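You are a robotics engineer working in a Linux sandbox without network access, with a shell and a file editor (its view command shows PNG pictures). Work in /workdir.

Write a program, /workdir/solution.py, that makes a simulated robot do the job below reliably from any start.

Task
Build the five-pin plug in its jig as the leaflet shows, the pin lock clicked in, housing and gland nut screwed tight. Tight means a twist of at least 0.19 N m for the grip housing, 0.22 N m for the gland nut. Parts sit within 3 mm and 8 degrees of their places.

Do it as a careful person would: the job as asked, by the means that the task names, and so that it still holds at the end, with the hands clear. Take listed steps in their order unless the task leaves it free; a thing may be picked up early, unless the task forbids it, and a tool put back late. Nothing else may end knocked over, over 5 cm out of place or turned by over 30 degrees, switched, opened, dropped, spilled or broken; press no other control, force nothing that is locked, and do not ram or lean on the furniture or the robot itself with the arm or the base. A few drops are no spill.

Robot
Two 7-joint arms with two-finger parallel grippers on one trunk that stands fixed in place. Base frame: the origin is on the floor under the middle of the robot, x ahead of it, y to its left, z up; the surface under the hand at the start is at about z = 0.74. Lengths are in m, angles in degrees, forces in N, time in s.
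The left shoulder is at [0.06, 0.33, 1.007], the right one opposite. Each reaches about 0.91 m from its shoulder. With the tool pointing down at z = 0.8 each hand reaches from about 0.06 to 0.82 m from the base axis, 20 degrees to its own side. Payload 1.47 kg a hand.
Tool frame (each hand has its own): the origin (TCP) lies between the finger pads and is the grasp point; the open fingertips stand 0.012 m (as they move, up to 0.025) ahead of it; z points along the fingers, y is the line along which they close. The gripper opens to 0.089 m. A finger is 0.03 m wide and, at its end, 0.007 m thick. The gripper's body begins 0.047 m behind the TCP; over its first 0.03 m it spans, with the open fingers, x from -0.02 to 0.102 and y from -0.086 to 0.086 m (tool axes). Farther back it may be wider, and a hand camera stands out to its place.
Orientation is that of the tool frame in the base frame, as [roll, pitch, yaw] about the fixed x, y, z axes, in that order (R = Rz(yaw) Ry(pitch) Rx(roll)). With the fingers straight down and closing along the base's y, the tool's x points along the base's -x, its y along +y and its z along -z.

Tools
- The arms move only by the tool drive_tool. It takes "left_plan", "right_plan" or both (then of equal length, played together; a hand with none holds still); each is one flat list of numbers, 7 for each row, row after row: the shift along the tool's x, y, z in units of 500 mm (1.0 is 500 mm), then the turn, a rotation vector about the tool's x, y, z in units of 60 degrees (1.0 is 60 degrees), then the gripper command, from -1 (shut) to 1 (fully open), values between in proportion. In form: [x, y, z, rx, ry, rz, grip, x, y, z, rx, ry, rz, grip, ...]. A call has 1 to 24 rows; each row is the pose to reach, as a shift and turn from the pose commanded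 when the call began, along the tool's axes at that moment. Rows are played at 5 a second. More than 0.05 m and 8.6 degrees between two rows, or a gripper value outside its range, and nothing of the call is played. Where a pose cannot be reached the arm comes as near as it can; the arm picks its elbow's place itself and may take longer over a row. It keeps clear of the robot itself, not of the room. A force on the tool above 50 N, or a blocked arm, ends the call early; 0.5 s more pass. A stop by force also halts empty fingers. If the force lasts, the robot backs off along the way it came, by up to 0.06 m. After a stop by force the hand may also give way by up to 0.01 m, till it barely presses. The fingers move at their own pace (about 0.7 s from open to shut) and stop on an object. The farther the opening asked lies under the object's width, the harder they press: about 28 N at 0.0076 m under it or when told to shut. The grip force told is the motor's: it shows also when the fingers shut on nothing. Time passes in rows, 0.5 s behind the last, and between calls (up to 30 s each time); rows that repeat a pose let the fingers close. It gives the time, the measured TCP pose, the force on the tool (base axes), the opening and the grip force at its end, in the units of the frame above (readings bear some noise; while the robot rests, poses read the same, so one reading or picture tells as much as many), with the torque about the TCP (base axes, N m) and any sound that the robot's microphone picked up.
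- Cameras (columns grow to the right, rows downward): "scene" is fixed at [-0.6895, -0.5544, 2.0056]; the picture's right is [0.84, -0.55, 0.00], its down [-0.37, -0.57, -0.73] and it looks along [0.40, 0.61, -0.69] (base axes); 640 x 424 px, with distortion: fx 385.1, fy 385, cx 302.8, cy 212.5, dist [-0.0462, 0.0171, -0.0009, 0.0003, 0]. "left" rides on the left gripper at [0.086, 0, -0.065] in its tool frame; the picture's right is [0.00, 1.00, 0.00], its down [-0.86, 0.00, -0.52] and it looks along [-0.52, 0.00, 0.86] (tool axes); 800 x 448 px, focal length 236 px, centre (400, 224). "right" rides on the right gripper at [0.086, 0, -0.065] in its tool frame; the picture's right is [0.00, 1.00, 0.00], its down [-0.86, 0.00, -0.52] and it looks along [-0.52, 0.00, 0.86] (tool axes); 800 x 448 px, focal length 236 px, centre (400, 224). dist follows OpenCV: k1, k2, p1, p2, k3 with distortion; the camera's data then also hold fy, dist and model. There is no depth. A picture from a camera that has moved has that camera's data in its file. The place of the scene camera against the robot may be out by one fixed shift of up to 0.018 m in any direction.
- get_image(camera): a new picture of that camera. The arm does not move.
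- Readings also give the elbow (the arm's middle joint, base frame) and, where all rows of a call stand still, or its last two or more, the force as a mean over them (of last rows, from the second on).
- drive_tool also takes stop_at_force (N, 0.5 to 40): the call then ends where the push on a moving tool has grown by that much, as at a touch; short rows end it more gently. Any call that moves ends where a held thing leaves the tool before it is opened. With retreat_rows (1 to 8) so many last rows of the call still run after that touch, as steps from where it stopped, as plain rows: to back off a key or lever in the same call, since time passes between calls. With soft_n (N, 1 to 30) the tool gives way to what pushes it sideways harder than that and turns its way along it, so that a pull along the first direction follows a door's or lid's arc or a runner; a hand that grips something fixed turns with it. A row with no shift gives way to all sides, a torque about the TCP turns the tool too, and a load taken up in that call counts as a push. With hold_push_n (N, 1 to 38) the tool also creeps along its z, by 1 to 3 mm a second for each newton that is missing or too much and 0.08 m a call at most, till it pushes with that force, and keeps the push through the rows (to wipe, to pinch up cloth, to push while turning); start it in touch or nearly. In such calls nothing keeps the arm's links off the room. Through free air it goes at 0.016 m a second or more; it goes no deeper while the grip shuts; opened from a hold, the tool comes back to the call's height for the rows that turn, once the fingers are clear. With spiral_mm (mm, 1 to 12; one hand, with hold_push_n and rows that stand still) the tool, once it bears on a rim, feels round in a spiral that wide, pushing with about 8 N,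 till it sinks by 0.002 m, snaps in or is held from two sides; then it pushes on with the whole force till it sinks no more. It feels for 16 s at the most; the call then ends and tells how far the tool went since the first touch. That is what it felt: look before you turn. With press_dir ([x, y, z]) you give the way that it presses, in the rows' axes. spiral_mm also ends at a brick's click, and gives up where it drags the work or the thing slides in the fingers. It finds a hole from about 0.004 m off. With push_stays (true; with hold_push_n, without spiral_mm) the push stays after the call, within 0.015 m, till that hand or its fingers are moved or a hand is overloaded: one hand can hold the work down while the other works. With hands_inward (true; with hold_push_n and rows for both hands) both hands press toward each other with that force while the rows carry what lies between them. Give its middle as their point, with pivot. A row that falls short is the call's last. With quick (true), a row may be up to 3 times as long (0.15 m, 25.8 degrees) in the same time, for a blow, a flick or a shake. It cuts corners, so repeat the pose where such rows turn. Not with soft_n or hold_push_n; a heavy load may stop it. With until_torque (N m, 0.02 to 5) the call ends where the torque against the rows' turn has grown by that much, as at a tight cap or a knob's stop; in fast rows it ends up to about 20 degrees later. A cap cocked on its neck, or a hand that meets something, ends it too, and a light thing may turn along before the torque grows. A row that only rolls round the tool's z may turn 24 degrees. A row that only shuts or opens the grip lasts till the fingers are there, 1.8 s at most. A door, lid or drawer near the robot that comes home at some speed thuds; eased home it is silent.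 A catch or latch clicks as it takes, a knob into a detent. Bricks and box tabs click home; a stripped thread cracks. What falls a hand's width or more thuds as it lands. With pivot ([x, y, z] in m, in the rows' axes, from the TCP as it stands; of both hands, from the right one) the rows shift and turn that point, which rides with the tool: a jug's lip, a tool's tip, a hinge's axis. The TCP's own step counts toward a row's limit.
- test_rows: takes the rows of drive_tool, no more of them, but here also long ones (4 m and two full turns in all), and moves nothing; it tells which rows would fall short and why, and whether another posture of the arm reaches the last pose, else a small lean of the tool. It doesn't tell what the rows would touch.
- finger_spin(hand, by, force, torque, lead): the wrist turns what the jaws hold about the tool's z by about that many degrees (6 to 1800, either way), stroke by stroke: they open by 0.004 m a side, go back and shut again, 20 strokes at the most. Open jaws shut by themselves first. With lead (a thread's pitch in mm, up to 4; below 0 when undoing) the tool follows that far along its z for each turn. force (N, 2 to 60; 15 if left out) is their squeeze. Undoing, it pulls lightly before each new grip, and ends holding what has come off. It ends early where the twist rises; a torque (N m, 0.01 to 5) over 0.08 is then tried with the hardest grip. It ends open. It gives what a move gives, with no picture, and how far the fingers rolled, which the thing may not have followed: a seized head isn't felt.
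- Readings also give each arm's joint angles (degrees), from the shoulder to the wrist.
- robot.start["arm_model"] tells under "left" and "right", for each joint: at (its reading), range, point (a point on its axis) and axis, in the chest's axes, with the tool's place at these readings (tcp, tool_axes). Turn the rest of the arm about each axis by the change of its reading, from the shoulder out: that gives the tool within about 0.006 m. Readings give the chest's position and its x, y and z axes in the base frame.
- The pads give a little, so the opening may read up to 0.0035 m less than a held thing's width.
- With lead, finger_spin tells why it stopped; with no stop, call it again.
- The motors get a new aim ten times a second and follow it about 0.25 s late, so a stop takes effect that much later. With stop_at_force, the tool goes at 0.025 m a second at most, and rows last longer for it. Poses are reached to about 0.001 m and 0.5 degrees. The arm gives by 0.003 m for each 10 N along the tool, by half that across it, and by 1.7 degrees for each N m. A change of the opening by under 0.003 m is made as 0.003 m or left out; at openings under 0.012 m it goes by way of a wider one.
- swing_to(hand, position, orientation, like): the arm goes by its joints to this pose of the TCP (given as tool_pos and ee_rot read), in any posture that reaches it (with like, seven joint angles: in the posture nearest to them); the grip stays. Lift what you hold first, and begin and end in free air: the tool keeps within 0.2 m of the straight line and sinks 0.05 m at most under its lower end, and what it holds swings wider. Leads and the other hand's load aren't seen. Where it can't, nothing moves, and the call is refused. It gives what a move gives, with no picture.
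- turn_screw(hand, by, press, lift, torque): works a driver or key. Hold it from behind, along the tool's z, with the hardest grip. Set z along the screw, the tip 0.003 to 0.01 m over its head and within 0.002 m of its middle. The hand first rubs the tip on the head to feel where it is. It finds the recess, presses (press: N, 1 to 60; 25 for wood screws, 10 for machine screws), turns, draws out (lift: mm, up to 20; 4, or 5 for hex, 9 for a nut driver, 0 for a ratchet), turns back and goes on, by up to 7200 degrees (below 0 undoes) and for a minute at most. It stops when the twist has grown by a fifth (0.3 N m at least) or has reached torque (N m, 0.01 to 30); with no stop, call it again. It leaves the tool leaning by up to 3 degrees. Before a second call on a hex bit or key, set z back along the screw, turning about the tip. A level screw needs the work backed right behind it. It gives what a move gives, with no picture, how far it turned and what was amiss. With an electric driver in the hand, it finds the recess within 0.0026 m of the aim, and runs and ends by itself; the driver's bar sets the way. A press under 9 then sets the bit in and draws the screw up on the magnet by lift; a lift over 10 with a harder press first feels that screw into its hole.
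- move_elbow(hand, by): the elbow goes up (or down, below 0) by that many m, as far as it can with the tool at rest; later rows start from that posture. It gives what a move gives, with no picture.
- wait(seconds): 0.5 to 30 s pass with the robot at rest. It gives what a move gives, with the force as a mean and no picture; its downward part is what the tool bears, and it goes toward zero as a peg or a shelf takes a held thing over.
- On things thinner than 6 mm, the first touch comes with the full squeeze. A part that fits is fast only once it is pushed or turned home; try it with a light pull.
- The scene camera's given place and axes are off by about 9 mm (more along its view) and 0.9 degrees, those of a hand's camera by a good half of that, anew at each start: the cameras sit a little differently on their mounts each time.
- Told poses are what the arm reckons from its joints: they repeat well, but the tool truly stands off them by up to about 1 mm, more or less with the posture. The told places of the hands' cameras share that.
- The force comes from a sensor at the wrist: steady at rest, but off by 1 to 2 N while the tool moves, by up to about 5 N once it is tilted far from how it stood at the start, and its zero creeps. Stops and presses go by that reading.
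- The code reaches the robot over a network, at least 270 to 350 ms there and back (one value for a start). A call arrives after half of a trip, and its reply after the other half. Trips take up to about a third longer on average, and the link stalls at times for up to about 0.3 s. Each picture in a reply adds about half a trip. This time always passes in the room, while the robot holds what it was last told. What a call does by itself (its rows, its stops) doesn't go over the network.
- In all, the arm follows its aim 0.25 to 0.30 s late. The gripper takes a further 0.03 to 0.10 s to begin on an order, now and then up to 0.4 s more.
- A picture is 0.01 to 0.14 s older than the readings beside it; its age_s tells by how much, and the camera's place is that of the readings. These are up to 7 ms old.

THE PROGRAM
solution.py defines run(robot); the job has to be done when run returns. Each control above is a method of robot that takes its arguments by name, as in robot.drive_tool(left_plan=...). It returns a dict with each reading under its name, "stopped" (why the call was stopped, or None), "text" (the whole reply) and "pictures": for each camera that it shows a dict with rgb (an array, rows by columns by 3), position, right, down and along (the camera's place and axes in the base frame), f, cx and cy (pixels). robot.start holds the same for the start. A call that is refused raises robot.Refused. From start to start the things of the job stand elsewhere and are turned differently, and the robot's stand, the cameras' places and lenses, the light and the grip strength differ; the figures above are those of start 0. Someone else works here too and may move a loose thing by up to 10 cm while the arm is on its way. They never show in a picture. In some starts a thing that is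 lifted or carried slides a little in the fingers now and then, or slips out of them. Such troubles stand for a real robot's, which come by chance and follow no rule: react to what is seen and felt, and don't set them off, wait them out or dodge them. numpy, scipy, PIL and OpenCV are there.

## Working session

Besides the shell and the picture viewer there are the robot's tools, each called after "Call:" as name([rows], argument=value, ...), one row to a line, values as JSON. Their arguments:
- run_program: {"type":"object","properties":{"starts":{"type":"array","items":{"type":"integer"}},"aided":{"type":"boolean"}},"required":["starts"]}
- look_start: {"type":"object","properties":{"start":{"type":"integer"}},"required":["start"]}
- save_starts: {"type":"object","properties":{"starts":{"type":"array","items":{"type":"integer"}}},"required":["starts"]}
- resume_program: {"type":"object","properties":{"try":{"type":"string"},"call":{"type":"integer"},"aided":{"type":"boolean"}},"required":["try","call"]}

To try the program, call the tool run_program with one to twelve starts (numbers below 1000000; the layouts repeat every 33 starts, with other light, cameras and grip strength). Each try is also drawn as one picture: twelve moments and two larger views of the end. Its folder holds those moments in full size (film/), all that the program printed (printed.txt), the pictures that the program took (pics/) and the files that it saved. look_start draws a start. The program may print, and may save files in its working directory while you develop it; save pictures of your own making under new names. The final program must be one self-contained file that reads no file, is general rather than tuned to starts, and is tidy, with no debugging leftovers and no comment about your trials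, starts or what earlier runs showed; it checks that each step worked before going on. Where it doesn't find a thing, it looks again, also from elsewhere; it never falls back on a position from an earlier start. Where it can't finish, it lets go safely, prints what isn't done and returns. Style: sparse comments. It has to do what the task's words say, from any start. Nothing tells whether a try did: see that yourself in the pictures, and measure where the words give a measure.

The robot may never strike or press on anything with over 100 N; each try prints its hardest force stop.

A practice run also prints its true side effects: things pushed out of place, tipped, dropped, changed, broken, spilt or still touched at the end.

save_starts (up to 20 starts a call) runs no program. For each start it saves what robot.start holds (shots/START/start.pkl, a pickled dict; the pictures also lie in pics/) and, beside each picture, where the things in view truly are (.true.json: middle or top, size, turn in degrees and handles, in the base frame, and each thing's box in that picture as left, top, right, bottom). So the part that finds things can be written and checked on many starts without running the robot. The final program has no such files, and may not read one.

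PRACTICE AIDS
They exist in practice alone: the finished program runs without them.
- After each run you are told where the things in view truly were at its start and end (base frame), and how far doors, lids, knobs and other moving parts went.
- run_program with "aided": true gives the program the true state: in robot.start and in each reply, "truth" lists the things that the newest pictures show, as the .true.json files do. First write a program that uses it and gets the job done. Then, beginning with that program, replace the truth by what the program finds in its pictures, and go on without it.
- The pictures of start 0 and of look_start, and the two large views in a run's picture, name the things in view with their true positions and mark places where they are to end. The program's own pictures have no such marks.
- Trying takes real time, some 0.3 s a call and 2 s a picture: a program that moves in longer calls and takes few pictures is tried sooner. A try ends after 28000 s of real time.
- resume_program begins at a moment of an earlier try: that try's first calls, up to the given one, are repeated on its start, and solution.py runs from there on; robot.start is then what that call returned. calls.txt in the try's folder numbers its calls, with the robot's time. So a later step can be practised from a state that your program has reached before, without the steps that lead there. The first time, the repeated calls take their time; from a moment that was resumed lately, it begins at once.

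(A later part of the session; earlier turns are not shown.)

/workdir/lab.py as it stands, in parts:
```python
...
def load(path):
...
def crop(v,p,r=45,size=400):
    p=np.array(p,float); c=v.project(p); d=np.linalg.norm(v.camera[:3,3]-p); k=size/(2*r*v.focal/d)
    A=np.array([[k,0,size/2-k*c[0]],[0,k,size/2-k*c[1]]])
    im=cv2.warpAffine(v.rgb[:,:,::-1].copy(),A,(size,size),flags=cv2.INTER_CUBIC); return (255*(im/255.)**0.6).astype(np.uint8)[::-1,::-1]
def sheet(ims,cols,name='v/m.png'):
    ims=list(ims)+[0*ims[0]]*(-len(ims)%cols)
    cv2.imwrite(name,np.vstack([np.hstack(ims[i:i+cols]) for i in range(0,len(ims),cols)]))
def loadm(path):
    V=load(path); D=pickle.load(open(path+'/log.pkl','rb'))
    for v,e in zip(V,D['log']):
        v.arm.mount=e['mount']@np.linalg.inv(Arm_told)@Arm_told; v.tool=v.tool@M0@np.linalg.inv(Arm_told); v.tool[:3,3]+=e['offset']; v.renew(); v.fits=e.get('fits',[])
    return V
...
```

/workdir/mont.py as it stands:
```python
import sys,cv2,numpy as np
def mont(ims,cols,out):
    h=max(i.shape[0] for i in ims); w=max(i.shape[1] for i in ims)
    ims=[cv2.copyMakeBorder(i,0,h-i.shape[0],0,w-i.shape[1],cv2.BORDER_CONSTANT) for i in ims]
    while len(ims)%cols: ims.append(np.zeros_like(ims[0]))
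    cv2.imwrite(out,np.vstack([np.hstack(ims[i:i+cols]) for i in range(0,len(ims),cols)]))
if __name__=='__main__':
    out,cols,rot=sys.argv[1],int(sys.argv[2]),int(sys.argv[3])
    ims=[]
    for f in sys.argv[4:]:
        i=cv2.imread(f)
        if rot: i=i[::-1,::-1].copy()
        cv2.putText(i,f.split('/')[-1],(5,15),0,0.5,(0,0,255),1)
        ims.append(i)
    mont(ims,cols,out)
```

```bash
cd /workdir && cat lab.py devrun.py devstate.py exp2.py ev.sh lg.sh solution.py; ls runs | tail -12
```

```text
import sys,glob,pickle,types,json,time
sys.path.insert(0,'/workdir')
src=''.join(open(f).read() for f in sorted(glob.glob('/workdir/src/[a-z]_*.py')))
open('/tmp/core_all.py','w').write(src)
exec(compile(src,'/tmp/core_all.py','exec'))
from mont import mont
np.set_printoptions(precision=2,suppress=True,linewidth=200)
CN=Rotation.from_matrix(np.array([[0,1,0],[-0.8558,0,-0.5173],[-0.5173,0,0.8558]]).T).as_matrix()
M0=frame(CN,[86,0,-64.1])
NAMES={'front shell':SHELL,'pin lock':LOCK,'grip housing':HOUSING,'cord seal':SEAL,'clamp ring':RING,'gland nut':NUT,'brass pin':PIN,'green-banded earth pin':EARTH}
def true_pose(t):
    s=NAMES[t['name']]; c=np.array(t['centre'])*1e3
    R=turn(z=t['yaw'])@turn(y=t['tilt']) if t['tilt']>20 else turn(z=t['yaw']-90)
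    if s is SHELL and t['tilt']<20: c=c-2*R[:,0]
    return frame(R,c-R@s.middle)
def load(path):
    D=pickle.load(open(path+'/log.pkl','rb'))
    arms={h:types.SimpleNamespace(mount=M0.copy(),gain=np.ones(3,np.float32),side=h) for h in('left','right')}
    V=[]
    for e in D['log']:
        p=e['pic']; h=e['side']
        C=Rotation.from_matrix(np.array([p['right'],p['down'],p['along']]).T).as_matrix()
        tool=frame(C,np.array(p['position'])*1e3)@np.linalg.inv(M0)
        v=View(arms[h],p,tool,e['state'][h+'_width']*1e3); v.tag=e['tag']; v.truth=e['truth']; v.rgb=p['rgb']; v.state=e['state']; V.append(v)
    return V
def truths(V):
    T={}
    for v in V:
        for t in v.truth or []:
            if t['name']!='brass pin': T[t['name']]=t
    return T
def labels(v):
    im=np.full(v.rgb.shape,90,np.uint8)
    for k,c in (('teal',(110,110,0)),('white',(255,255,255)),('dark',(0,0,0)),('red',(0,0,255)),('brass',(0,220,255))): im[v.masks[k]]=c
    im[~v.free]=im[~v.free]//2+np.uint8([100,0,100])
    return im
def overlay(v,shape,pose,size=400,floor=0,margin=10,meas=False):
    P,px,n,s=v.measure(shape,pose,1.5,floor); uv=v.project(apply(pose,P))
    al=v.project(apply(pose,shape.rings)).reshape(-1,2); al=np.vstack([al,uv])
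    lo,hi=al.min(0)-margin,al.max(0)+margin; c=(lo+hi)/2; k=size/max(hi-lo)
    A=np.array([[k,0,size/2-k*c[0]],[0,k,size/2-k*c[1]]])
    im=cv2.warpAffine(v.rgb[:,:,::-1].copy(),A,(size,size),flags=cv2.INTER_CUBIC); im=(255*(im/255.)**0.7).astype(np.uint8)
    e=((uv-px)*n).sum(1)
    for p,ok in zip(uv,(s>4)&(abs(e)<0.8)): cv2.circle(im,tuple(np.round((A@np.r_[p,1])*16).astype(int)),16,(255,80,0) if ok and shape.colour in('white','brass') else (0,255,255) if ok else (255,0,255),-1,cv2.LINE_AA,4)
    return im[::-1,::-1].copy()
def calib(views,jig):
    seeds=[];use=[]
    for v in views:
        g=locate([v],JIG,jig[:3,3])
        if g and g[0][0]>0.5:
            p,q=fit([v],JIG,frame(jig[:3,:3],g[0][1][:3,3]),reaches=(6,4,3,2))
            if q>0.4: seeds.append(p); use.append(v)
    p,q=fit(use,JIG,jig,seeds=seeds,reaches=(2,2,1.5))
    return p,q,len(use)
def crop(v,p,r=45,size=400):
    p=np.array(p,float); c=v.project(p); d=np.linalg.norm(v.camera[:3,3]-p); k=size/(2*r*v.focal/d)
    A=np.array([[k,0,size/2-k*c[0]],[0,k,size/2-k*c[1]]])
    im=cv2.warpAffine(v.rgb[:,:,::-1].copy(),A,(size,size),flags=cv2.INTER_CUBIC); return (255*(im/255.)**0.6).astype(np.uint8)[::-1,::-1]
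def sheet(ims,cols,name='v/m.png'):
    ims=list(ims)+[0*ims[0]]*(-len(ims)%cols)
    cv2.imwrite(name,np.vstack([np.hstack(ims[i:i+cols]) for i in range(0,len(ims),cols)]))
def loadm(path):
    V=load(path); D=pickle.load(open(path+'/log.pkl','rb'))
    for v,e in zip(V,D['log']):
        v.arm.mount=e['mount']@np.linalg.inv(Arm_told)@Arm_told; v.tool=v.tool@M0@np.linalg.inv(Arm_told); v.tool[:3,3]+=e['offset']; v.renew(); v.fits=e.get('fits',[])
    return V
Arm_told=frame(turn(y=-31.15) @ turn(z=90), (86, 0, -64.1))
"""dev wrapper: runs the core with logging"""
import sys,time,traceback,pickle
sys.path.insert(0,'/workdir')
import lab
from lab import *
from hook import Spy
LOG=open('dev.txt','w',buffering=1)
quiet=None
def log(*a): print(*a,file=LOG)
def run(robot,patch=None):
    spy=Spy(robot); job=Job(spy)
    def tnow(): return spy.last['time']
    lab.print=lambda *a:(log('!!!',*a),print(*a))
    def truth_err(shape,pose):
        tr=spy.log[-1]['truth'] if spy.log else None
        if not tr: return ''
        c=[(np.linalg.norm(apply(true_pose(t),shape.middle)-apply(pose,shape.middle)),t) for t in tr if t['name']==shape.name.replace('earth','green-banded earth')]
        if not c: return 'no truth'
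        t=min(c,key=first)[1]; tp=true_pose(t)
        k=wrap(bearing(pose[:3,0])-bearing(tp[:3,0])) if shape.holes and t['tilt']<20 else wrap(bearing(pose[:3,2])-t['yaw']) if 30<t['tilt']<150 else 0
        return f"err{np.round(apply(pose,shape.middle)-apply(tp,shape.middle),1)} key{k:.1f} truetilt {t['tilt']}"
    oc=Link.call
    def call(s,control,**kw):
        r=oc(s,control,**kw)
        if control!='get_image':
            h=kw.get('hand') or ('left' if 'left_plan' in kw else 'right')
            opts={k:v for k,v in kw.items() if not k.endswith('_plan') and k not in('hand','position','orientation','like')}
            extra={k:v for k,v in r.items() if not k.startswith(('left','right','chest','stopped')) and k not in('text','time','truth','pictures','stopped')}
            a=job.arms[h=='right']
            log(f"      . t{r['time']} {h[0]} {control[:5]} n{len(kw.get(h+'_plan',[]))//7} {opts or ''} {np.round(a.way,1)} F{r[h+'_force']} Mz{r[h+'_moment'][2]} w{a.opening:.1f} g{r[h+'_grip_force']} q{','.join(str(round(x)) for x in r[h+'_joint angles'])} {extra or ''} {(r['stopped'] or '').replace('the force on the tool changed by as much as was asked','TOUCH')[:110]}")
        return r
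    Link.call=call
    of=lab.fit
    def fit_(views,shape,pose,*a,**kw):
        p,s=of(views,shape,pose,*a,**kw)
        if quiet is not None: quiet.append(s)
        else: log(f"    fit {shape.name} v{len(views)} #{len(spy.log)-1} share {s:.2f} at {np.round(p[:3,3],1)} moved {np.round(apply(p,shape.middle)-apply(pose,shape.middle),1)} tilt {tilt_of(p):.1f} x{bearing(p[:3,0]):.1f}",truth_err(shape,p) if shape.name in NAMES or shape is EARTH else '')
        spy.log[-1].setdefault('fits',[]).append((shape.name,p,s,views[-1].camera,len(views)))
        return p,s
    lab.fit=fit_
    def trace(cls,name,show=lambda *a,**k:''):
        f=getattr(cls,name)
        def g(s,*a,**k):
            log(f"  > t{tnow()} {name} {show(s,*a,**k)}"); spy.tag=name
            return f(s,*a,**k)
        setattr(cls,name,g)
    for n in ('survey','calibrate','search','press','screw','check_shell','sort_pins','recover','examine'): trace(Job,n)
    trace(Job,'pick',lambda s,key,plan:f"{key} {np.round(s.bench.things[key][1][:3,3])} tilt {tilt_of(s.bench.things[key][1]):.0f}")
    trace(Job,'put_down',lambda s,arm,key,goal:f"{key} {np.round(goal.foot)} tilt {goal.tilt}")
    trace(Job,'insert',lambda s,key,*a,**k:f"=========== {key}")
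    oi=Job.in_hand
    def ih(s,arm,view):
        shape=arm.load[0]; before=truth_err(shape,view.tool@arm.load[1]); h0=arm.load[1]
        global quiet
        quiet=[]; r=oi(s,arm,view); sh,quiet=quiet,None
        log(f"  > INHAND {shape.name} slid={r} before {before}",f"after {truth_err(shape,view.tool@arm.load[1])} d{np.round(apply(arm.load[1],shape.middle)-apply(h0,shape.middle),1)} r{rotation_of(arm.load[1][:3,:3]@h0[:3,:3].T)[1]:.1f} shares {sh[0]:.2f} {max(sh[1:]):.2f}")
        return r
    Job.in_hand=ih
    og=lab.choose_grasp
    def cg(arms,bench,key,goals,*a,**k):
        t=time.time(); g,goal=og(arms,bench,key,goals,*a,**k)
        log(f"    grasp {key}:",g and (g.arm.side,np.round(g.way,1),round(g.cost,1),np.round(goal.foot),goal.tilt),f'{time.time()-t:.1f}s')
        return g,goal
    lab.choose_grasp=cg
    if patch: patch(job,spy,log)
    t0=time.time()
    try: job.run()
    except Exception: log(traceback.format_exc()); print(traceback.format_exc()[-200:])
    for a in job.arms:
        d=np.linalg.inv(a.told_mount)@a.mount; log('mount',a.side,d[:3,3],Rotation.from_matrix(d[:3,:3]).as_rotvec(degrees=True),np.median(a.offsets[:12],axis=0) if a.offsets else '')
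    log('real',round(time.time()-t0))
    for e in spy.log: e['mount']=job.arms[e['side']=='right'].mount; e['offset']=np.median(job.arms[e['side']=='right'].offsets[:12] or [np.zeros(3)],axis=0)
    spy.save()
import pickle
def save(job,name):
    pickle.dump(dict(arms=[{k:v for k,v in a.__dict__.items() if k not in('link','load')} for a in job.arms],
        bench=(job.bench.jig,job.bench.rack,job.bench.leaflet,{k:(s.name,p) for k,(s,p) in job.bench.things.items()}),
        map=job.map.__dict__,rest={k:v for k,v in job.__dict__.items() if k not in('link','arms','bench','map','steps','run')}),open(f'/workdir/v/{name}.pkl','wb'))
def load(job,name):
    import lab
    D=pickle.load(open(f'/workdir/v/{name}.pkl','rb'))
    for a,d in zip(job.arms,D['arms']): a.__dict__.update(d); a.aim=a.pose
    N=dict(lab.NAMES); N['earth pin']=lab.EARTH
    job.bench=lab.Bench(*D['bench'][:3]); job.bench.things={k:(N[n],p) for k,(n,p) in D['bench'][3].items()}
    job.map=lab.BenchMap.__new__(lab.BenchMap); job.map.__dict__.update(D['map']); job.__dict__.update(D['rest'])
import sys; sys.path.insert(0,'/workdir')
import devrun,devstate
from lab import *
def patch(job,spy,log):
    def tr(name):
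        t=[t for t in spy.log[-1]['truth'] if t['name']==name]
        return (t[0]['centre'][2],t[0]['yaw']) if t else None
    def extra(): 
        r=job.link.state; return {k:v for k,v in r.items() if not k.startswith(('left','right','chest')) and k not in('text','time','truth','pictures')}
    def probe(arm,width,steps,da):
        m0=arm.read('moment')[2]; arm.grip(width-12); w0=arm.way; out=[]
        for i in range(1,steps+1):
            try: arm.drive([tool_frame(w0-[0,0,0,da*i,0])]*2)
            except Trouble as e: out.append(str(e))
            out.append((round(w0[3]-arm.way[3]),round(float(arm.read('moment')[2]-m0),2)))
            if extra().get('heard'): out.append(extra())
        log('TRY probe',[(int(o[0]),o[1]) if isinstance(o,tuple) else o for o in out]); arm.grip(width+16); log('TRY after',arm.read('moment')[2]-m0)
    def go():
        devstate.load(job,'st_housing')
        arm,way=job.over_plug(SEAT+132,66,60); arm.feel(way,6,5); arm.look(); log('TRY',tr('grip housing'),tr('front shell'))
        probe(arm,48,4,3); arm.look(); log('TRY',tr('grip housing'),tr('front shell')); job.withdraw(arm,10)
        job.set_seal(); job.set_ring(); job.set_nut(); job.tighten_nut()
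        arm,way=job.over_plug(893+8+24,60,45); arm.feel(way,6,5); arm.look(); log('TRY',tr('gland nut'),tr('grip housing'),tr('front shell'))
        probe(arm,42,20,3); arm.look(); log('TRY',tr('gland nut'),tr('grip housing'),tr('front shell'))
        for tq in(0.5,0.7,1.0,1.5):
            r=job.link.call('finger_spin',hand=arm.side,by=120,lead=3,torque=tq); arm.asked=arm.opening; arm.reckon(0)
            log('TRY spin',tq,extra()); arm.look(); log('TRY',tr('gland nut'),tr('grip housing'),tr('front shell'))
    job.run=go
def run(robot): devrun.run(robot,patch)
#!/bin/bash
# events of runs
for r in runs/$1*; do echo "== $r $(grep -c TOUCH $r/dev.txt) touches; picks $(grep -c '> t.* pick' $r/dev.txt); $(tail -1 $r/dev.txt)"; grep -E "slid=True|!!!|Error|Trouble|> t.* search|heard" $r/dev.txt | sed 's/ key0.0//g; s/truetilt/tt/g; s/ q[-0-9,]*//' | grep -v "hold_push.*snap" | tr -s ' ' | cut -c1-200 | head -${2:-14}; done
#!/bin/bash
# lg.sh run from-pattern nlines [grep-v pattern]
awk -v p="$2" '$0~p{f=1} f' runs/$1/dev.txt | sed 's/ q[-0-9,]*//; s/stopped in row [0-9]* ([a-z]* hand): //; s/; the commanded.*//; s/.stop_at_force.: /saf/; s/ key0.0//; s/np.float64//' | tr -s ' ' | grep -v -E "${4:-^$}" | cut -c1-190 | head -$3
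import sys; sys.path.insert(0,'/workdir')
from devrun import run
020_start2
021_start2
022_start0
022_start1
022_start3
022_start4
023_start0
023_start1
023_start4
023_start5
023_start6
023_start7
```

```bash
cd /workdir && ./ev.sh 023 40
```

```text
== runs/023_start0 12 touches; picks 14; real 364
 > INHAND brass pin slid=True before err[ 0.6 -0.9 -0.8] tt 0 after err[ 2.6 -1.4 -0.2] tt 0 d[ 2.1 -0.3 -0.5] r4.4 shares 0.71 0.85
!!! grip housing: the grip housing slipped out of the fingers
 > t433.2 search 
!!! grip housing: the grip housing slipped out of the fingers
 > t541.4 search 
 > INHAND grip housing slid=True before err[ 0.3 -0.8 5.1] tt 1 after err[-0.2 -0.6 0.1] tt 1 d[-0.4 0. 5.1] r-0.1 shares 0.30 0.47
 > INHAND clamp ring slid=True before err[ 0.2 -2.4 -2.1] tt 1 after err[ 0.9 -2.3 -1.1] tt 1 d[-0.5 -0.6 -0.9] r-0.3 shares 0.49 0.87
== runs/023_start1 1 touches; picks 2; real 169
 > t162.9 search 
!!! pin 1 of 5: the earth pin was not found
 > t249.9 search 
!!! pin 1 of 5: the earth pin was not found
 > t338.3 search 
!!! pin 1 of 5: the earth pin was not found
!!! Not done: pin 1 of 5 and what follows it
== runs/023_start4 13 touches; picks 13; real 326
 > INHAND earth pin slid=True before err[ 0.1 -1. -0.2] tt 0 after err[-0.4 -0.5 1.2] tt 0 d[-0.7 -0.1 -1.4] r-1.5 shares 0.68 0.85
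 > INHAND brass pin slid=True before err[ 0.3 -0.9 -0.4] tt 0 after err[0.3 0.4 1.2] tt 0 d[-1.3 -0. -1.6] r-2.8 shares 0.46 0.64
 > INHAND brass pin slid=True before err[ 0.6 -1.5 -0.4] tt 1 after err[ 0.2 -0.6 0.7] tt 1 d[-0.8 -0.6 -1.1] r-1.5 shares 0.47 0.63
 > INHAND brass pin slid=True before err[-0.9 0.3 -0.7] tt 1 after err[1. 0. 0.9] tt 1 d[-2. -0.3 -1.5] r-3.9 shares 0.59 0.73
== runs/023_start5 12 touches; picks 5; real 223
 > INHAND earth pin slid=True before err[-1.4 1.9 -0.3] tt 1 after err[-0.5 1.4 -2.6] tt 1 d[ 0.9 -0.2 2.3] r1.5 shares 0.65 0.82
 > INHAND brass pin slid=True before err[-2.1 3.1 -2.2] tt 1 after err[-3.1 5.1 -2.5] tt 1 d[-2.2 -0.5 0.3] r-4.5 shares 0.49 0.61
 > t316.3 search 
!!! pin 4 of 5: the brass pin was not found
 > t407.3 search 
!!! pin 4 of 5: the brass pin was not found
 > t494.5 search 
!!! pin 4 of 5: the brass pin was not found
!!! Not done: pin 4 of 5 and what follows it
== runs/023_start6 0 touches; picks 1; real 51
!!! front shell: the front shell slipped out of the fingers
 raise Trouble(f'the {self.load[0].name} slipped out of the fingers')
lab.Trouble: the front shell slipped out of the fingers
 raise Trouble(f'the {self.side} hand was stopped: {reason}')
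lab.Trouble: the right hand was stopped: stopped in row 1 (right hand): the held thing left the tool; the commanded pose is now the measured one
== runs/023_start7 8 touches; picks 14; real 346
 > INHAND brass pin slid=True before err[ 0.7 0.2 -1.2] tt 0 after err[-0.3 0.7 0.1] tt 0 d[-1. -0.1 -1.3] r-2.0 shares 0.72 0.86
 > INHAND cord seal slid=True before err[ 0.3 -0.3 0.2] tt 2 after err[0.1 0.1 0.8] tt 2 d[-0. -0.5 -0.6] r0.5 shares 0.49 0.62
```

```bash
cd /workdir && ./lg.sh 023_start1 'sort_pins' 40 '^ *\. t'; echo ------; ./lg.sh 023_start5 'calibrate' 90 '^ *\. t|fit jig v1'; grep mount runs/023_start*/dev.txt
```

```text
 > t144.5 sort_pins 
 > t144.5 examine 
 fit rack v2 #27 share 0.44 at [697.5 212.2 739.2] moved [ 1.5 0.5 -0.8] tilt 0.9 x-1.5 
 fit rack v2 #27 share 0.52 at [698.1 211.9 739.1] moved [ 2.3 0.3 -1. ] tilt 1.4 x-2.6 
 fit rack v2 #27 share 0.74 at [698.6 208.2 740.8] moved [2.5 2.3 0.8] tilt 0.2 x-3.1 
 fit rack v2 #27 share 0.78 at [699.3 218.5 740.5] moved [3.2 0.5 0.5] tilt 0.3 x-3.1 
 fit rack v2 #27 share 0.47 at [690.6 210.9 739.2] moved [-0.5 -1. -0.8] tilt 0.4 x0.4 
 fit rack v2 #27 share 0.44 at [689.6 208.6 740.5] moved [-1.4 2.6 0.5] tilt 0.1 x0.9 
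 fit rack v2 #27 share 0.41 at [689.6 219.3 739.2] moved [-1.7 1.3 -0.8] tilt 0.7 x-1.0 
 fit rack v2 #27 share 0.49 at [700.5 214.3 739. ] moved [-0.5 2.2 -1. ] tilt 0.2 x-1.3 
 fit rack v2 #27 share 0.56 at [699.9 208.1 739.8] moved [-1.1 1.9 -0.2] tilt 0.5 x-1.4 
 fit rack v2 #27 share 0.57 at [700.6 219.2 738.8] moved [-0.7 0.9 -1.2] tilt 1.2 x-2.0 
 > t158.1 insert =========== 4
 > t158.1 pick 4 [702. 278. 746.] tilt 0
 grasp 4: ('left', array([ 702.1, 278.6, 834.9, -270. , 0. ]), (5.3), array([614., -0., 789.]), 0.0) 0.2s
 fit earth pin v1 #28 share 0.35 at [702.3 278.8 746.4] moved [-0.4 0.3 0. ] tilt 0.5 x-3.1 err[ 1.9 68.8 0.9] truetilt 0
 > t162.9 search 
 > t162.9 survey 
 > t195.8 survey 
!!! pin 1 of 5: the earth pin was not found
 > t242.3 recover 
 > t249.9 insert =========== 4
 > t249.9 search 
 > t249.9 survey 
 > t283.2 survey 
!!! pin 1 of 5: the earth pin was not found
 > t331.3 recover 
 > t338.3 insert =========== 4
 > t338.3 search 
 > t338.3 survey 
 > t375.5 survey 
!!! pin 1 of 5: the earth pin was not found
 > t425.4 recover 
!!! Not done: pin 1 of 5 and what follows it
mount left [ 9.38 5.83 -7.81] [-0.14 -2.02 2.54] [-0.29 -0.4 0.15]
mount right [-7.57 7.7 -8.03] [ 0.5 -0.15 -0.33] [-1.88 -0.04 -0.05]
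real 169
------
 > t41.4 calibrate 
 fit jig v6 #13 share 0.79 at [629.7 0.2 739.3] moved [-2.3 0.2 -0.7] tilt 0.1 x0.3 
 > t65.8 calibrate 
 fit jig v6 #19 share 0.81 at [630.3 0.3 738.5] moved [-1.7 0.3 -1.5] tilt 0.0 x-0.3 
 > t97.4 insert =========== front shell
 > t97.4 pick front shell [575. 185. 740.] tilt 0
 grasp front shell: ('left', array([ 575. , 184.7, 791.2, -140. , 0. ]), (4.4), array([630., 0., 752.]), 0.0) 1.1s
 fit front shell v1 #20 share 0.77 at [576.7 183.7 740.2] moved [ 1.8 -0.9 0.2] tilt 0.2 x7.1 err[0.3 0.4 0.2] key144.1 truetilt 0
 fit front shell v1 #20 share 0.87 at [576.7 183.7 740.3] moved [-0. -0.1 0.1] tilt 0.2 x-136.7 err[0.3 0.4 0.3] key0.3 truetilt 0
 fit front shell v1 #20 share 0.79 at [576.7 183.7 740.2] moved [-1.7 -0.8 0.2] tilt 0.2 x7.0 err[0.3 0.4 0.2] key144.0 truetilt 0
 fit front shell v1 #20 share 0.88 at [576.8 183.7 740.3] moved [ 0. -0. 0.1] tilt 0.2 x-136.7 err[0.3 0.4 0.3] key0.3 truetilt 0
 fit front shell v1 #20 share 0.46 at [583.8 182.9 808. ] moved [0.8 1. 0. ] tilt 179.7 x-179.0 err[ 7.4 -0.6 0. ] key-42.0 truetilt 0
 fit front shell v1 #20 share 0.29 at [605.3 176.6 771.7] moved [-0.1 0.3 -0.1] tilt 90.5 x-18.8 err[-3.3 4.2 -2.6] key118.2 truetilt 0
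 grasp front shell: ('left', array([ 576.7, 183.8, 791.5, -180. , 0. ]), (3.1), array([630., 0., 752.]), 0.0) 0.5s
 fit front shell v2 #21 share 0.84 at [576.6 183.8 739.9] moved [-0.1 0.2 -0.4] tilt 0.2 x-136.8 err[ 0.2 0.6 -0.1] key0.2 truetilt 0
 fit front shell v1 #21 share 0.82 at [576.6 183.8 739.9] moved [ 0. 0. -0.] tilt 0.2 x-136.8 err[ 0.2 0.6 -0.1] key0.2 truetilt 0
 > INHAND front shell slid=False before err[ 0.8 0.1 -0.6] key-0.3 truetilt 0 after err[ 0.8 0.5 -0.5] key-0.3 truetilt 0 d[-0.3 -0.3 -0.1] r-0.1 shares 0.69 0.71
 fit front shell v1 #23 share 0.77 at [630.7 -0.1 752.4] moved [-0. -0.4 0.4] tilt 0.2 x179.7 err[0.6 1. 0.4] key-0.3 truetilt 0
 > t133.3 check_shell 
 > t133.3 examine 
 fit front shell v2 #25 share 0.73 at [630.5 -0.1 752.2] moved [-0.1 -0.5 0.2] tilt 0.0 x179.9 err[0.5 0.9 0.2] key-0.1 truetilt 0
 > t143.2 sort_pins 
 > t143.2 examine 
 fit rack v2 #27 share 0.69 at [700.2 210.3 739.4] moved [ 0.2 -1.8 -0.6] tilt 0.2 x-0.2 
 fit rack v2 #27 share 0.68 at [700.2 210.3 739.4] moved [ 0.2 -1.8 -0.6] tilt 0.2 x-0.2 
 fit rack v2 #27 share 0.66 at [700.2 205.2 739.2] moved [ 0.2 -0.8 -0.8] tilt 0.1 x-0.3 
 fit rack v2 #27 share 0.70 at [700.3 215.9 739.3] moved [ 0.3 -2.2 -0.7] tilt 0.2 x-0.2 
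 fit rack v2 #27 share 0.41 at [694.7 210.2 739.8] moved [-0.3 -1.8 -0.2] tilt 0.1 x0.6 
 fit rack v2 #27 share 0.27 at [695.5 205.3 740.7] moved [ 0.5 -0.6 0.7] tilt 0.3 x-0.5 
 fit rack v2 #27 share 0.30 at [694.7 215.6 739.3] moved [-0.3 -2.5 -0.7] tilt 0.2 x0.3 
 fit rack v2 #27 share 0.49 at [705.6 210.2 739.8] moved [ 0.7 -1.8 -0.2] tilt 0.2 x-0.1 
 fit rack v2 #27 share 0.47 at [705.7 207.5 740.5] moved [0.6 1.4 0.5] tilt 0.4 x-0.0 
 fit rack v2 #27 share 0.41 at [705.4 217.4 740. ] moved [ 0.5 -0.6 0. ] tilt 0.3 x0.1 
 > t156.5 insert =========== 2
 > t156.5 pick 2 [700. 216. 745.] tilt 0
 grasp 2: ('left', array([ 700. , 215.8, 833.8, -270. , 0. ]), (4.2), array([616., -0., 789.]), 0.0) 0.2s
 fit earth pin v1 #28 share 0.37 at [699.8 214.2 745.1] moved [-0.2 -1.6 -0.2] tilt 0.2 x-0.2 err[-0. 4.2 -0.4] truetilt 0
 grasp 2: ('left', array([ 700. , 214.2, 833.6, -270. , 0. ]), (5.7), array([616., -0., 789.]), 0.0) 0.2s
 fit earth pin v2 #29 share 0.43 at [700.3 213.7 746. ] moved [ 0.4 -1. 0.9] tilt 0.7 x-0.3 err[0.3 3.2 0.5] truetilt 0
 fit earth pin v1 #29 share 0.46 at [700.3 213.7 746. ] moved [0. 0. 0.] tilt 0.7 x-0.3 err[0.3 3.2 0.5] truetilt 0
 > INHAND earth pin slid=True before err[-1.4 1.9 -0.3] truetilt 1 after err[-0.5 1.4 -2.6] key0.0 truetilt 1 d[ 0.9 -0.2 2.3] r1.5 shares 0.65 0.82
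 fit front shell v1 #30 share 0.82 at [630.6 -0.2 752.3] moved [ 0.1 -0.1 0.1] tilt 0.0 x179.9 err[0.6 0.8 0.3] key-0.1 truetilt 0
 fit earth pin v1 #31 share 0.59 at [615.5 -0.4 755. ] moved [ 0.1 -0.2 0. ] tilt 0.3 x179.9 err[ 0.7 0.7 -0.5] truetilt 0
 > t191.1 insert =========== 0
 > t191.1 pick 0 [700. 156. 745.] tilt 0
 grasp 0: ('left', array([ 699.8, 155.8, 828.7, -270. , 0. ]), (5.2), array([626., -14., 793.]), 0.0) 0.2s
 fit brass pin v1 #32 share 0.46 at [700.4 154.2 745. ] moved [ 0.6 -1.4 -0.2] tilt 0.4 x-0.2 err[ 0.5 4.4 -1. ] truetilt 0
 grasp 0: ('left', array([ 700.6, 154.6, 828.5, -270. , 0. ]), (4.7), array([626., -14., 793.]), 0.0) 0.1s
 fit brass pin v2 #33 share 0.55 at [700.4 153.6 743.9] moved [-0.1 -0.5 -1.1] tilt 0.5 x-0.2 err[ 0.5 3.9 -2.1] truetilt 0
 fit brass pin v1 #33 share 0.60 at [700.4 153.6 743.9] moved [ 0. -0. -0.] tilt 0.5 x-0.2 err[ 0.5 3.9 -2.1] truetilt 0
 > INHAND brass pin slid=True before err[-2.1 3.1 -2.2] truetilt 1 after err[-3.1 5.1 -2.5] key0.0 truetilt 1 d[-2.2 -0.5 0.3] r-4.5 shares 0.49 0.61
 fit front shell v1 #34 share 0.83 at [630.8 -0.2 752.2] moved [ 0.4 -0.1 0. ] tilt 0.0 x179.9 err[ 0.9 -0.2 0.2] key-0.1 truetilt 0
 > INHAND brass pin slid=False before err[-2.4 5. -2.3] truetilt 2 after err[-2.4 5. -2.3] key0.0 truetilt 2 d[ 0. -0. 0.] r-0.0 shares 0.55 0.59
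 fit front shell v1 #35 share 0.84 at [630.5 -0. 752.3] moved [-0. 0. 0.1] tilt 0.0 x179.9 err[0.5 1. 0.3] key-0.1 truetilt 0
 fit brass pin v1 #36 share 0.82 at [625.7 -14.8 759.6] moved [ 0.3 -0.4 -0.4] tilt 0.7 x179.9 err[ 0.2 0.3 -0.4] truetilt 0
 > t278.2 insert =========== 1
 > t278.2 pick 1 [700. 186. 745.] tilt 0
 grasp 1: ('left', array([ 699.9, 185.8, 828.7, -190. , 0. ]), (0.8), array([643., -9., 793.]), 0.0) 0.3s
 fit brass pin v1 #37 share 0.56 at [699.9 183.9 745.2] moved [-0.4 -1.9 -0. ] tilt 0.5 x-0.2 err[-0.4 3.9 -0.8] truetilt 0
 grasp 1: ('left', array([ 699.4, 184. , 828.7, -190. , 0. ]), (1.1), array([643., -9., 793.]), 0.0) 0.2s
 fit brass pin v2 #38 share 0.52 at [700.4 182.6 745. ] moved [ 0.3 -1.3 -0.2] tilt 0.6 x-0.2 err[-0. 2.6 -1. ] truetilt 0
 fit brass pin v1 #38 share 0.39 at [700.4 182.6 745. ] moved [ 0. -0. -0.] tilt 0.6 x-0.2 err[-0. 2.6 -1. ] truetilt 0
 > INHAND brass pin slid=False before err[-0. 0.8 -0.4] truetilt 1 after err[-0.2 1.1 -0.3] key0.0 truetilt 1 d[-0.2 -0.3 -0.1] r-0.3 shares 0.74 0.70
 fit front shell v1 #39 share 0.84 at [630.9 0.1 752.3] moved [0.4 0.2 0.1] tilt 0.0 x179.9 err[0.9 0. 0.3] key-1.1 truetilt 0
 fit brass pin v1 #40 share 0.68 at [643.1 -9.1 759.7] moved [ 0.3 -0.2 -0.3] tilt 0.3 x179.9 err[ 0.3 0.1 -0.3] truetilt 0
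 > t310.5 insert =========== 3
 > t310.5 pick 3 [700. 246. 745.] tilt 0
 grasp 3: ('left', array([ 700.2, 245.8, 828.8, -270. , 0. ]), (5.3), array([643., 9., 793.]), 0.0) 0.2s
 fit brass pin v1 #41 share 0.40 at [701.4 244.9 745.3] moved [ 0.9 -0.6 0.1] tilt 0.5 x-0.2 err[ 1.2 5.2 -0.7] truetilt 0
 > t316.3 search 
 > t316.3 survey 
 > t348.4 survey 
!!! pin 4 of 5: the brass pin was not found
 > t398.6 recover 
 > t407.3 insert =========== 3
 > t407.3 search 
 > t407.3 survey 
 > t440.1 survey 
!!! pin 4 of 5: the brass pin was not found
 > t486.8 recover 
 > t494.5 insert =========== 3
 > t494.5 search 
 > t494.5 survey 
 > t529.1 survey 
!!! pin 4 of 5: the brass pin was not found
 > t575.7 recover 
!!! Not done: pin 4 of 5 and what follows it
mount left [-1.22 0.04 6.21] [0.39 0.49 0.78] [-0.19 0.32 -0.17]
mount right [ 0.68 -1.77 6.42] [ 0.35 -0.24 0.17] [ 0.88 0.56 -0.13]
real 223
runs/023_start0/dev.txt:mount left [ 2.59 -1.4  -5.24] [ 0.37  0.23 -0.28] [0.14 0.45 0.04]
runs/023_start0/dev.txt:mount right [ 1.35 -0.72 -0.89] [-0.07 -0.93  0.53] [1.14 0.28 0.  ]
runs/023_start1/dev.txt:mount left [ 9.38  5.83 -7.81] [-0.14 -2.02  2.54] [-0.29 -0.4   0.15]
runs/023_start1/dev.txt:mount right [-7.57  7.7  -8.03] [ 0.5  -0.15 -0.33] [-1.88 -0.04 -0.05]
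runs/023_start4/dev.txt:mount left [9.6  0.83 5.99] [0.67 0.03 0.13] [ 0.41 -0.36 -0.38]
runs/023_start4/dev.txt:mount right [5.01 5.99 5.04] [ 0.17  0.49 -0.22] [-0.21 -1.01  0.03]
runs/023_start5/dev.txt:mount left [-1.22  0.04  6.21] [0.39 0.49 0.78] [-0.19  0.32 -0.17]
runs/023_start5/dev.txt:mount right [ 0.68 -1.77  6.42] [ 0.35 -0.24  0.17] [ 0.88  0.56 -0.13]
runs/023_start6/dev.txt:mount left [ 1.69 -1.99 -8.99] [-0.29 -0.35 -0.06] [ 0.08 -0.3  -0.13]
runs/023_start6/dev.txt:mount right [ 0.96 -0.63 -4.89] [ 0.15  0.17 -0.18] [-0.82 -0.64  0.19]
runs/023_start7/dev.txt:mount left [-3.44 -0.86  2.18] [ 0.57 -0.5   0.74] [ 0.44  0.1  -0.17]
runs/023_start7/dev.txt:mount right [3.56 1.85 2.11] [ 0.14 -0.27  0.33] [-0.09 -0.89 -0.02]
```

```bash
cd /workdir && cat hook.py; cat runs/023_start5/printed.txt | head -30; ls runs/023_start5
```

```text
import pickle, numpy as np
class Spy:
    """wraps robot: logs replies and pictures"""
    def __init__(s,robot):
        s._r=robot; s.start=robot.start; s.Refused=robot.Refused; s.last=robot.start; s.log=[]; s.tag=''; s.truth={}
    def __getattr__(s,name):
        f=getattr(s._r,name)
        def call(**kw):
            r=f(**kw)
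            if 'left_tool_pos' in r: s.last=r
            if name=='get_image':
                h=kw['camera']
                s.log.append(dict(tag=s.tag,side=h,pic=r['pictures'][h],state={k:v for k,v in s.last.items() if k not in('pictures','arm_model')},truth=r.get('truth')))
            return r
        return call
    def save(s): pickle.dump(dict(start={k:v for k,v in s.start.items() if k!='pictures'},log=s.log),open('log.pkl','wb'))
pin 4 of 5: the brass pin was not found
pin 4 of 5: the brass pin was not found
pin 4 of 5: the brass pin was not found
Not done: pin 4 of 5 and what follows it
calls.txt
dev.txt
film
film.png
log.pkl
pics
printed.txt
solution.py
```

```bash
cd /workdir && cat > t1.py <<'E'
from lab import *
ims=[]
for r in ('023_start1','023_start5','023_start0'):
    V=loadm('runs/'+r)
    for i in (26,27):
        ims.append(crop(V[i],[700,210 if r!='023_start0' else 210,790],130,520))
    print([ (t['name'],t['centre']) for t in V[27].truth if 'rack' in t['name'] or 'earth' in t['name']])
sheet(ims,2)
E
python t1.py
```

```text
[('green-banded earth pin', [0.7, 0.21, 0.785])]
[('green-banded earth pin', [0.7, 0.21, 0.785])]
[('green-banded earth pin', [0.7, 0.31, 0.785])]
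```

View /workdir/v/m.png

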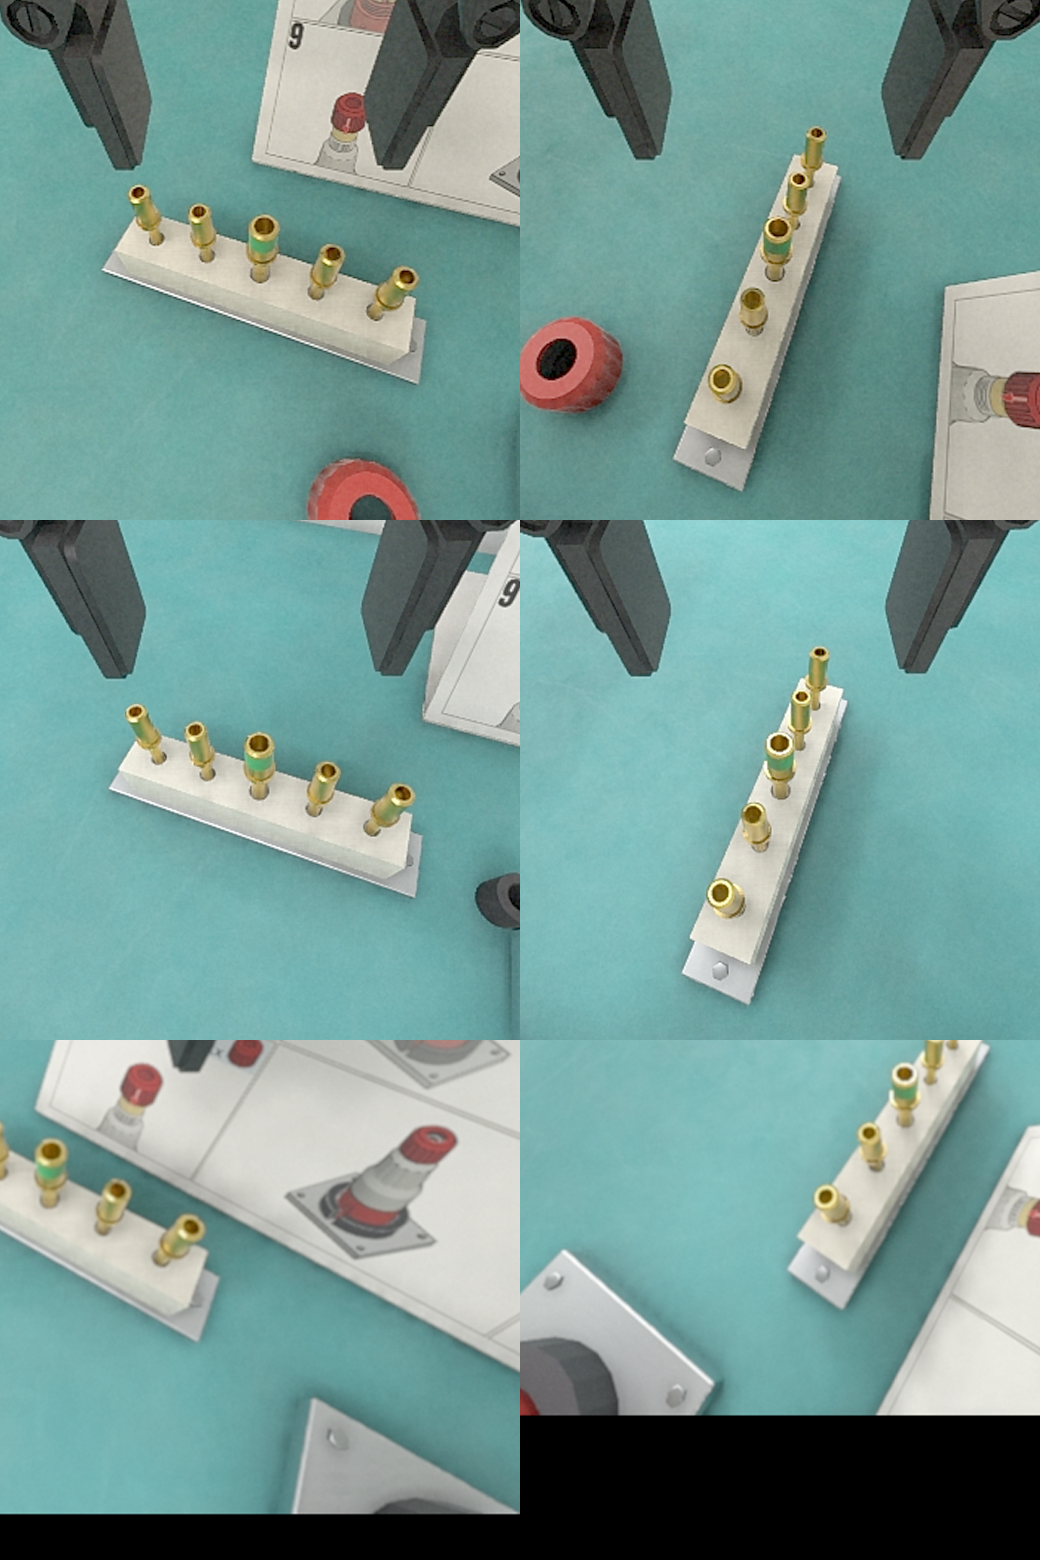

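```bash
cd /workdir && ./lg.sh 023_start1 'calibrate' 60 '^ *\. t' | grep -E "calibrate|fit jig|front shell v2|INHAND" | cut -c1-150; python - <<'E'
import json,glob
for f in sorted(glob.glob('shots/1/pics/*scene*.true.json')):
    for t in json.load(open(f)):
        print({k:v for k,v in t.items() if k not in ('box',)})
E
```

```text
 > t43.0 calibrate 
 fit jig v1 #8 share 0.31 at [627.3 -6.2 738.5] moved [-4.8 1.9 -1.5] tilt 0.5 x0.3 
 fit jig v1 #8 share 0.84 at [631.8 8.5 728.7] moved [-1.1 0.1 0.7] tilt 0.6 x0.4 
 fit jig v1 #8 share 0.84 at [631.8 8.5 728.7] moved [-2.1 0.3 0.7] tilt 0.6 x0.4 
 fit jig v1 #9 share 0.29 at [634.3 -8.4 734.2] moved [ 1.6 -0.5 -5.9] tilt 2.4 x0.6 
 fit jig v1 #9 share 0.75 at [637.1 1.8 727.7] moved [-0.4 0.2 -0.3] tilt 0.7 x0.5 
 fit jig v1 #9 share 0.75 at [637.1 1.8 727.7] moved [-0.4 0.1 -0.3] tilt 0.7 x0.5 
 fit jig v1 #10 share 0.87 at [636.5 -5.5 728.7] moved [ 4.6 2.7 -11.3] tilt 0.7 x0.4 
 fit jig v1 #10 share 0.86 at [636.5 -5.5 728.7] moved [-1.5 -0.1 0.7] tilt 0.7 x0.4 
 fit jig v1 #11 share 0.79 at [633.5 -7.4 728.5] moved [ 1.5 0.7 -11.5] tilt 0.3 x0.5 
 fit jig v1 #11 share 0.78 at [633.5 -7.4 728.4] moved [-2.9 2.1 0.4] tilt 0.3 x0.5 
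 fit jig v1 #12 share 0.72 at [623.8 -6.9 730.5] moved [-8.2 1.3 -9.5] tilt 0.7 x1.5 
 fit jig v1 #12 share 0.74 at [623.1 -6.4 729.1] moved [-2. 1.5 1.1] tilt 0.5 x0.6 
 fit jig v1 #13 share 0.33 at [630.6 -4.7 739.1] moved [-1.4 3.1 -0.9] tilt 0.5 x0.3 
 fit jig v1 #13 share 0.81 at [621.6 3.5 728.3] moved [-0.9 0.9 0.3] tilt 0.3 x0.4 
 fit jig v1 #13 share 0.74 at [621.7 3.5 728.4] moved [-8.2 2.9 0.4] tilt 0.9 x0.4 
 fit jig v6 #13 share 0.82 at [628.9 -0.2 738.3] moved [-3.1 7.8 -1.7] tilt 0.0 x0.6 
 > t67.7 calibrate 
 fit jig v1 #14 share 0.32 at [635.4 -12.9 731.9] moved [ 3.1 -4.8 -8.1] tilt 1.0 x1.4 
 fit jig v1 #14 share 0.82 at [625.4 -4.9 729.3] moved [-0.3 0.8 1.3] tilt 0.4 x0.0 
 fit jig v1 #14 share 0.82 at [625.4 -4.9 729.3] moved [ 0.5 -0.2 1.3] tilt 0.4 x0.0 
 fit jig v1 #15 share 0.42 at [627.1 -9.4 729.4] moved [ -5. -1.3 -10.6] tilt 0.6 x0.2 
 fit jig v1 #15 share 0.75 at [626.9 2.7 728.8] moved [-1.1 1.2 0.8] tilt 0.2 x0.2 
 fit jig v1 #16 share 0.80 at [633.4 -0.7 729.7] moved [ 1.4 7.6 -10.3] tilt 1.1 x0.0 
 fit jig v1 #16 share 0.79 at [633.3 -0.7 729.7] moved [-0.9 0.6 1.7] tilt 1.1 x0.0 
 fit jig v1 #16 share 0.79 at [633.3 -0.7 729.7] moved [2.7 3.4 1.7] tilt 1.1 x0.0 
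 fit jig v1 #17 share 0.77 at [630.9 1.3 729.6] moved [ -1.1 9.5 -10.4] tilt 0.6 x0.4 
 fit jig v1 #17 share 0.77 at [630.9 1.3 729.6] moved [-2.8 2.2 1.6] tilt 0.6 x0.4 
 fit jig v1 #18 share 0.82 at [631.4 -3.3 729.5] moved [ -0.5 4.8 -10.5] tilt 0.4 x0.1 
 fit jig v1 #18 share 0.83 at [631.4 -3.3 729.5] moved [-0.7 -0. 1.5] tilt 0.4 x0.1 
 fit jig v1 #18 share 0.83 at [631.4 -3.3 729.5] moved [-6.5 2.2 1.5] tilt 0.4 x0.1 
 fit jig v1 #19 share 0.54 at [626.8 -5.8 736.3] moved [-5.4 2.8 -3.7] tilt 2.3 x-0.1 
 fit jig v1 #19 share 0.81 at [627.2 -3.8 729.3] moved [-2.9 -0. 1.3] tilt 0.2 x0.1 
 fit jig v1 #19 share 0.81 at [627.2 -3.8 729.3] moved [-3.8 0.3 1.3] tilt 0.2 x0.1 
 fit jig v6 #19 share 0.77 at [628.6 -0.6 739. ] moved [-3.4 7.4 -1. ] tilt 0.0 x-2.9 
 fit front shell v2 #21 share 0.80 at [732.5 51.4 740.4] moved [ 0.3 0.3 -1.5] tilt 0.4 x-72.3 err[-0.9 0.3 0.4] key-3.3 truetilt 0
 > INHAND front shell slid=False before err[-1.5 -0.6 1.5] key-3.0 truetilt 1 after err[-1.5 -0.5 1. ] key-3.0 truetilt 1 d[-0.1 0. 0.4] r-0.1 shares 
 fit jig v1 #22 share 0.79 at [629.5 -1. 739.2] moved [ 0.9 -0.4 0.3] tilt 0.0 x-2.9 
 fit front shell v2 #25 share 0.73 at [628.7 -0.9 752.2] moved [-0.8 0. 0.2] tilt 0.1 x177.3 err[-1.3 -0.9 0.2] key-2.7 truetilt 0Traceback (most recent call last):
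  File "<stdin>", line 4, in <module>
AttributeError: 'str' object has no attribute 'items'
```

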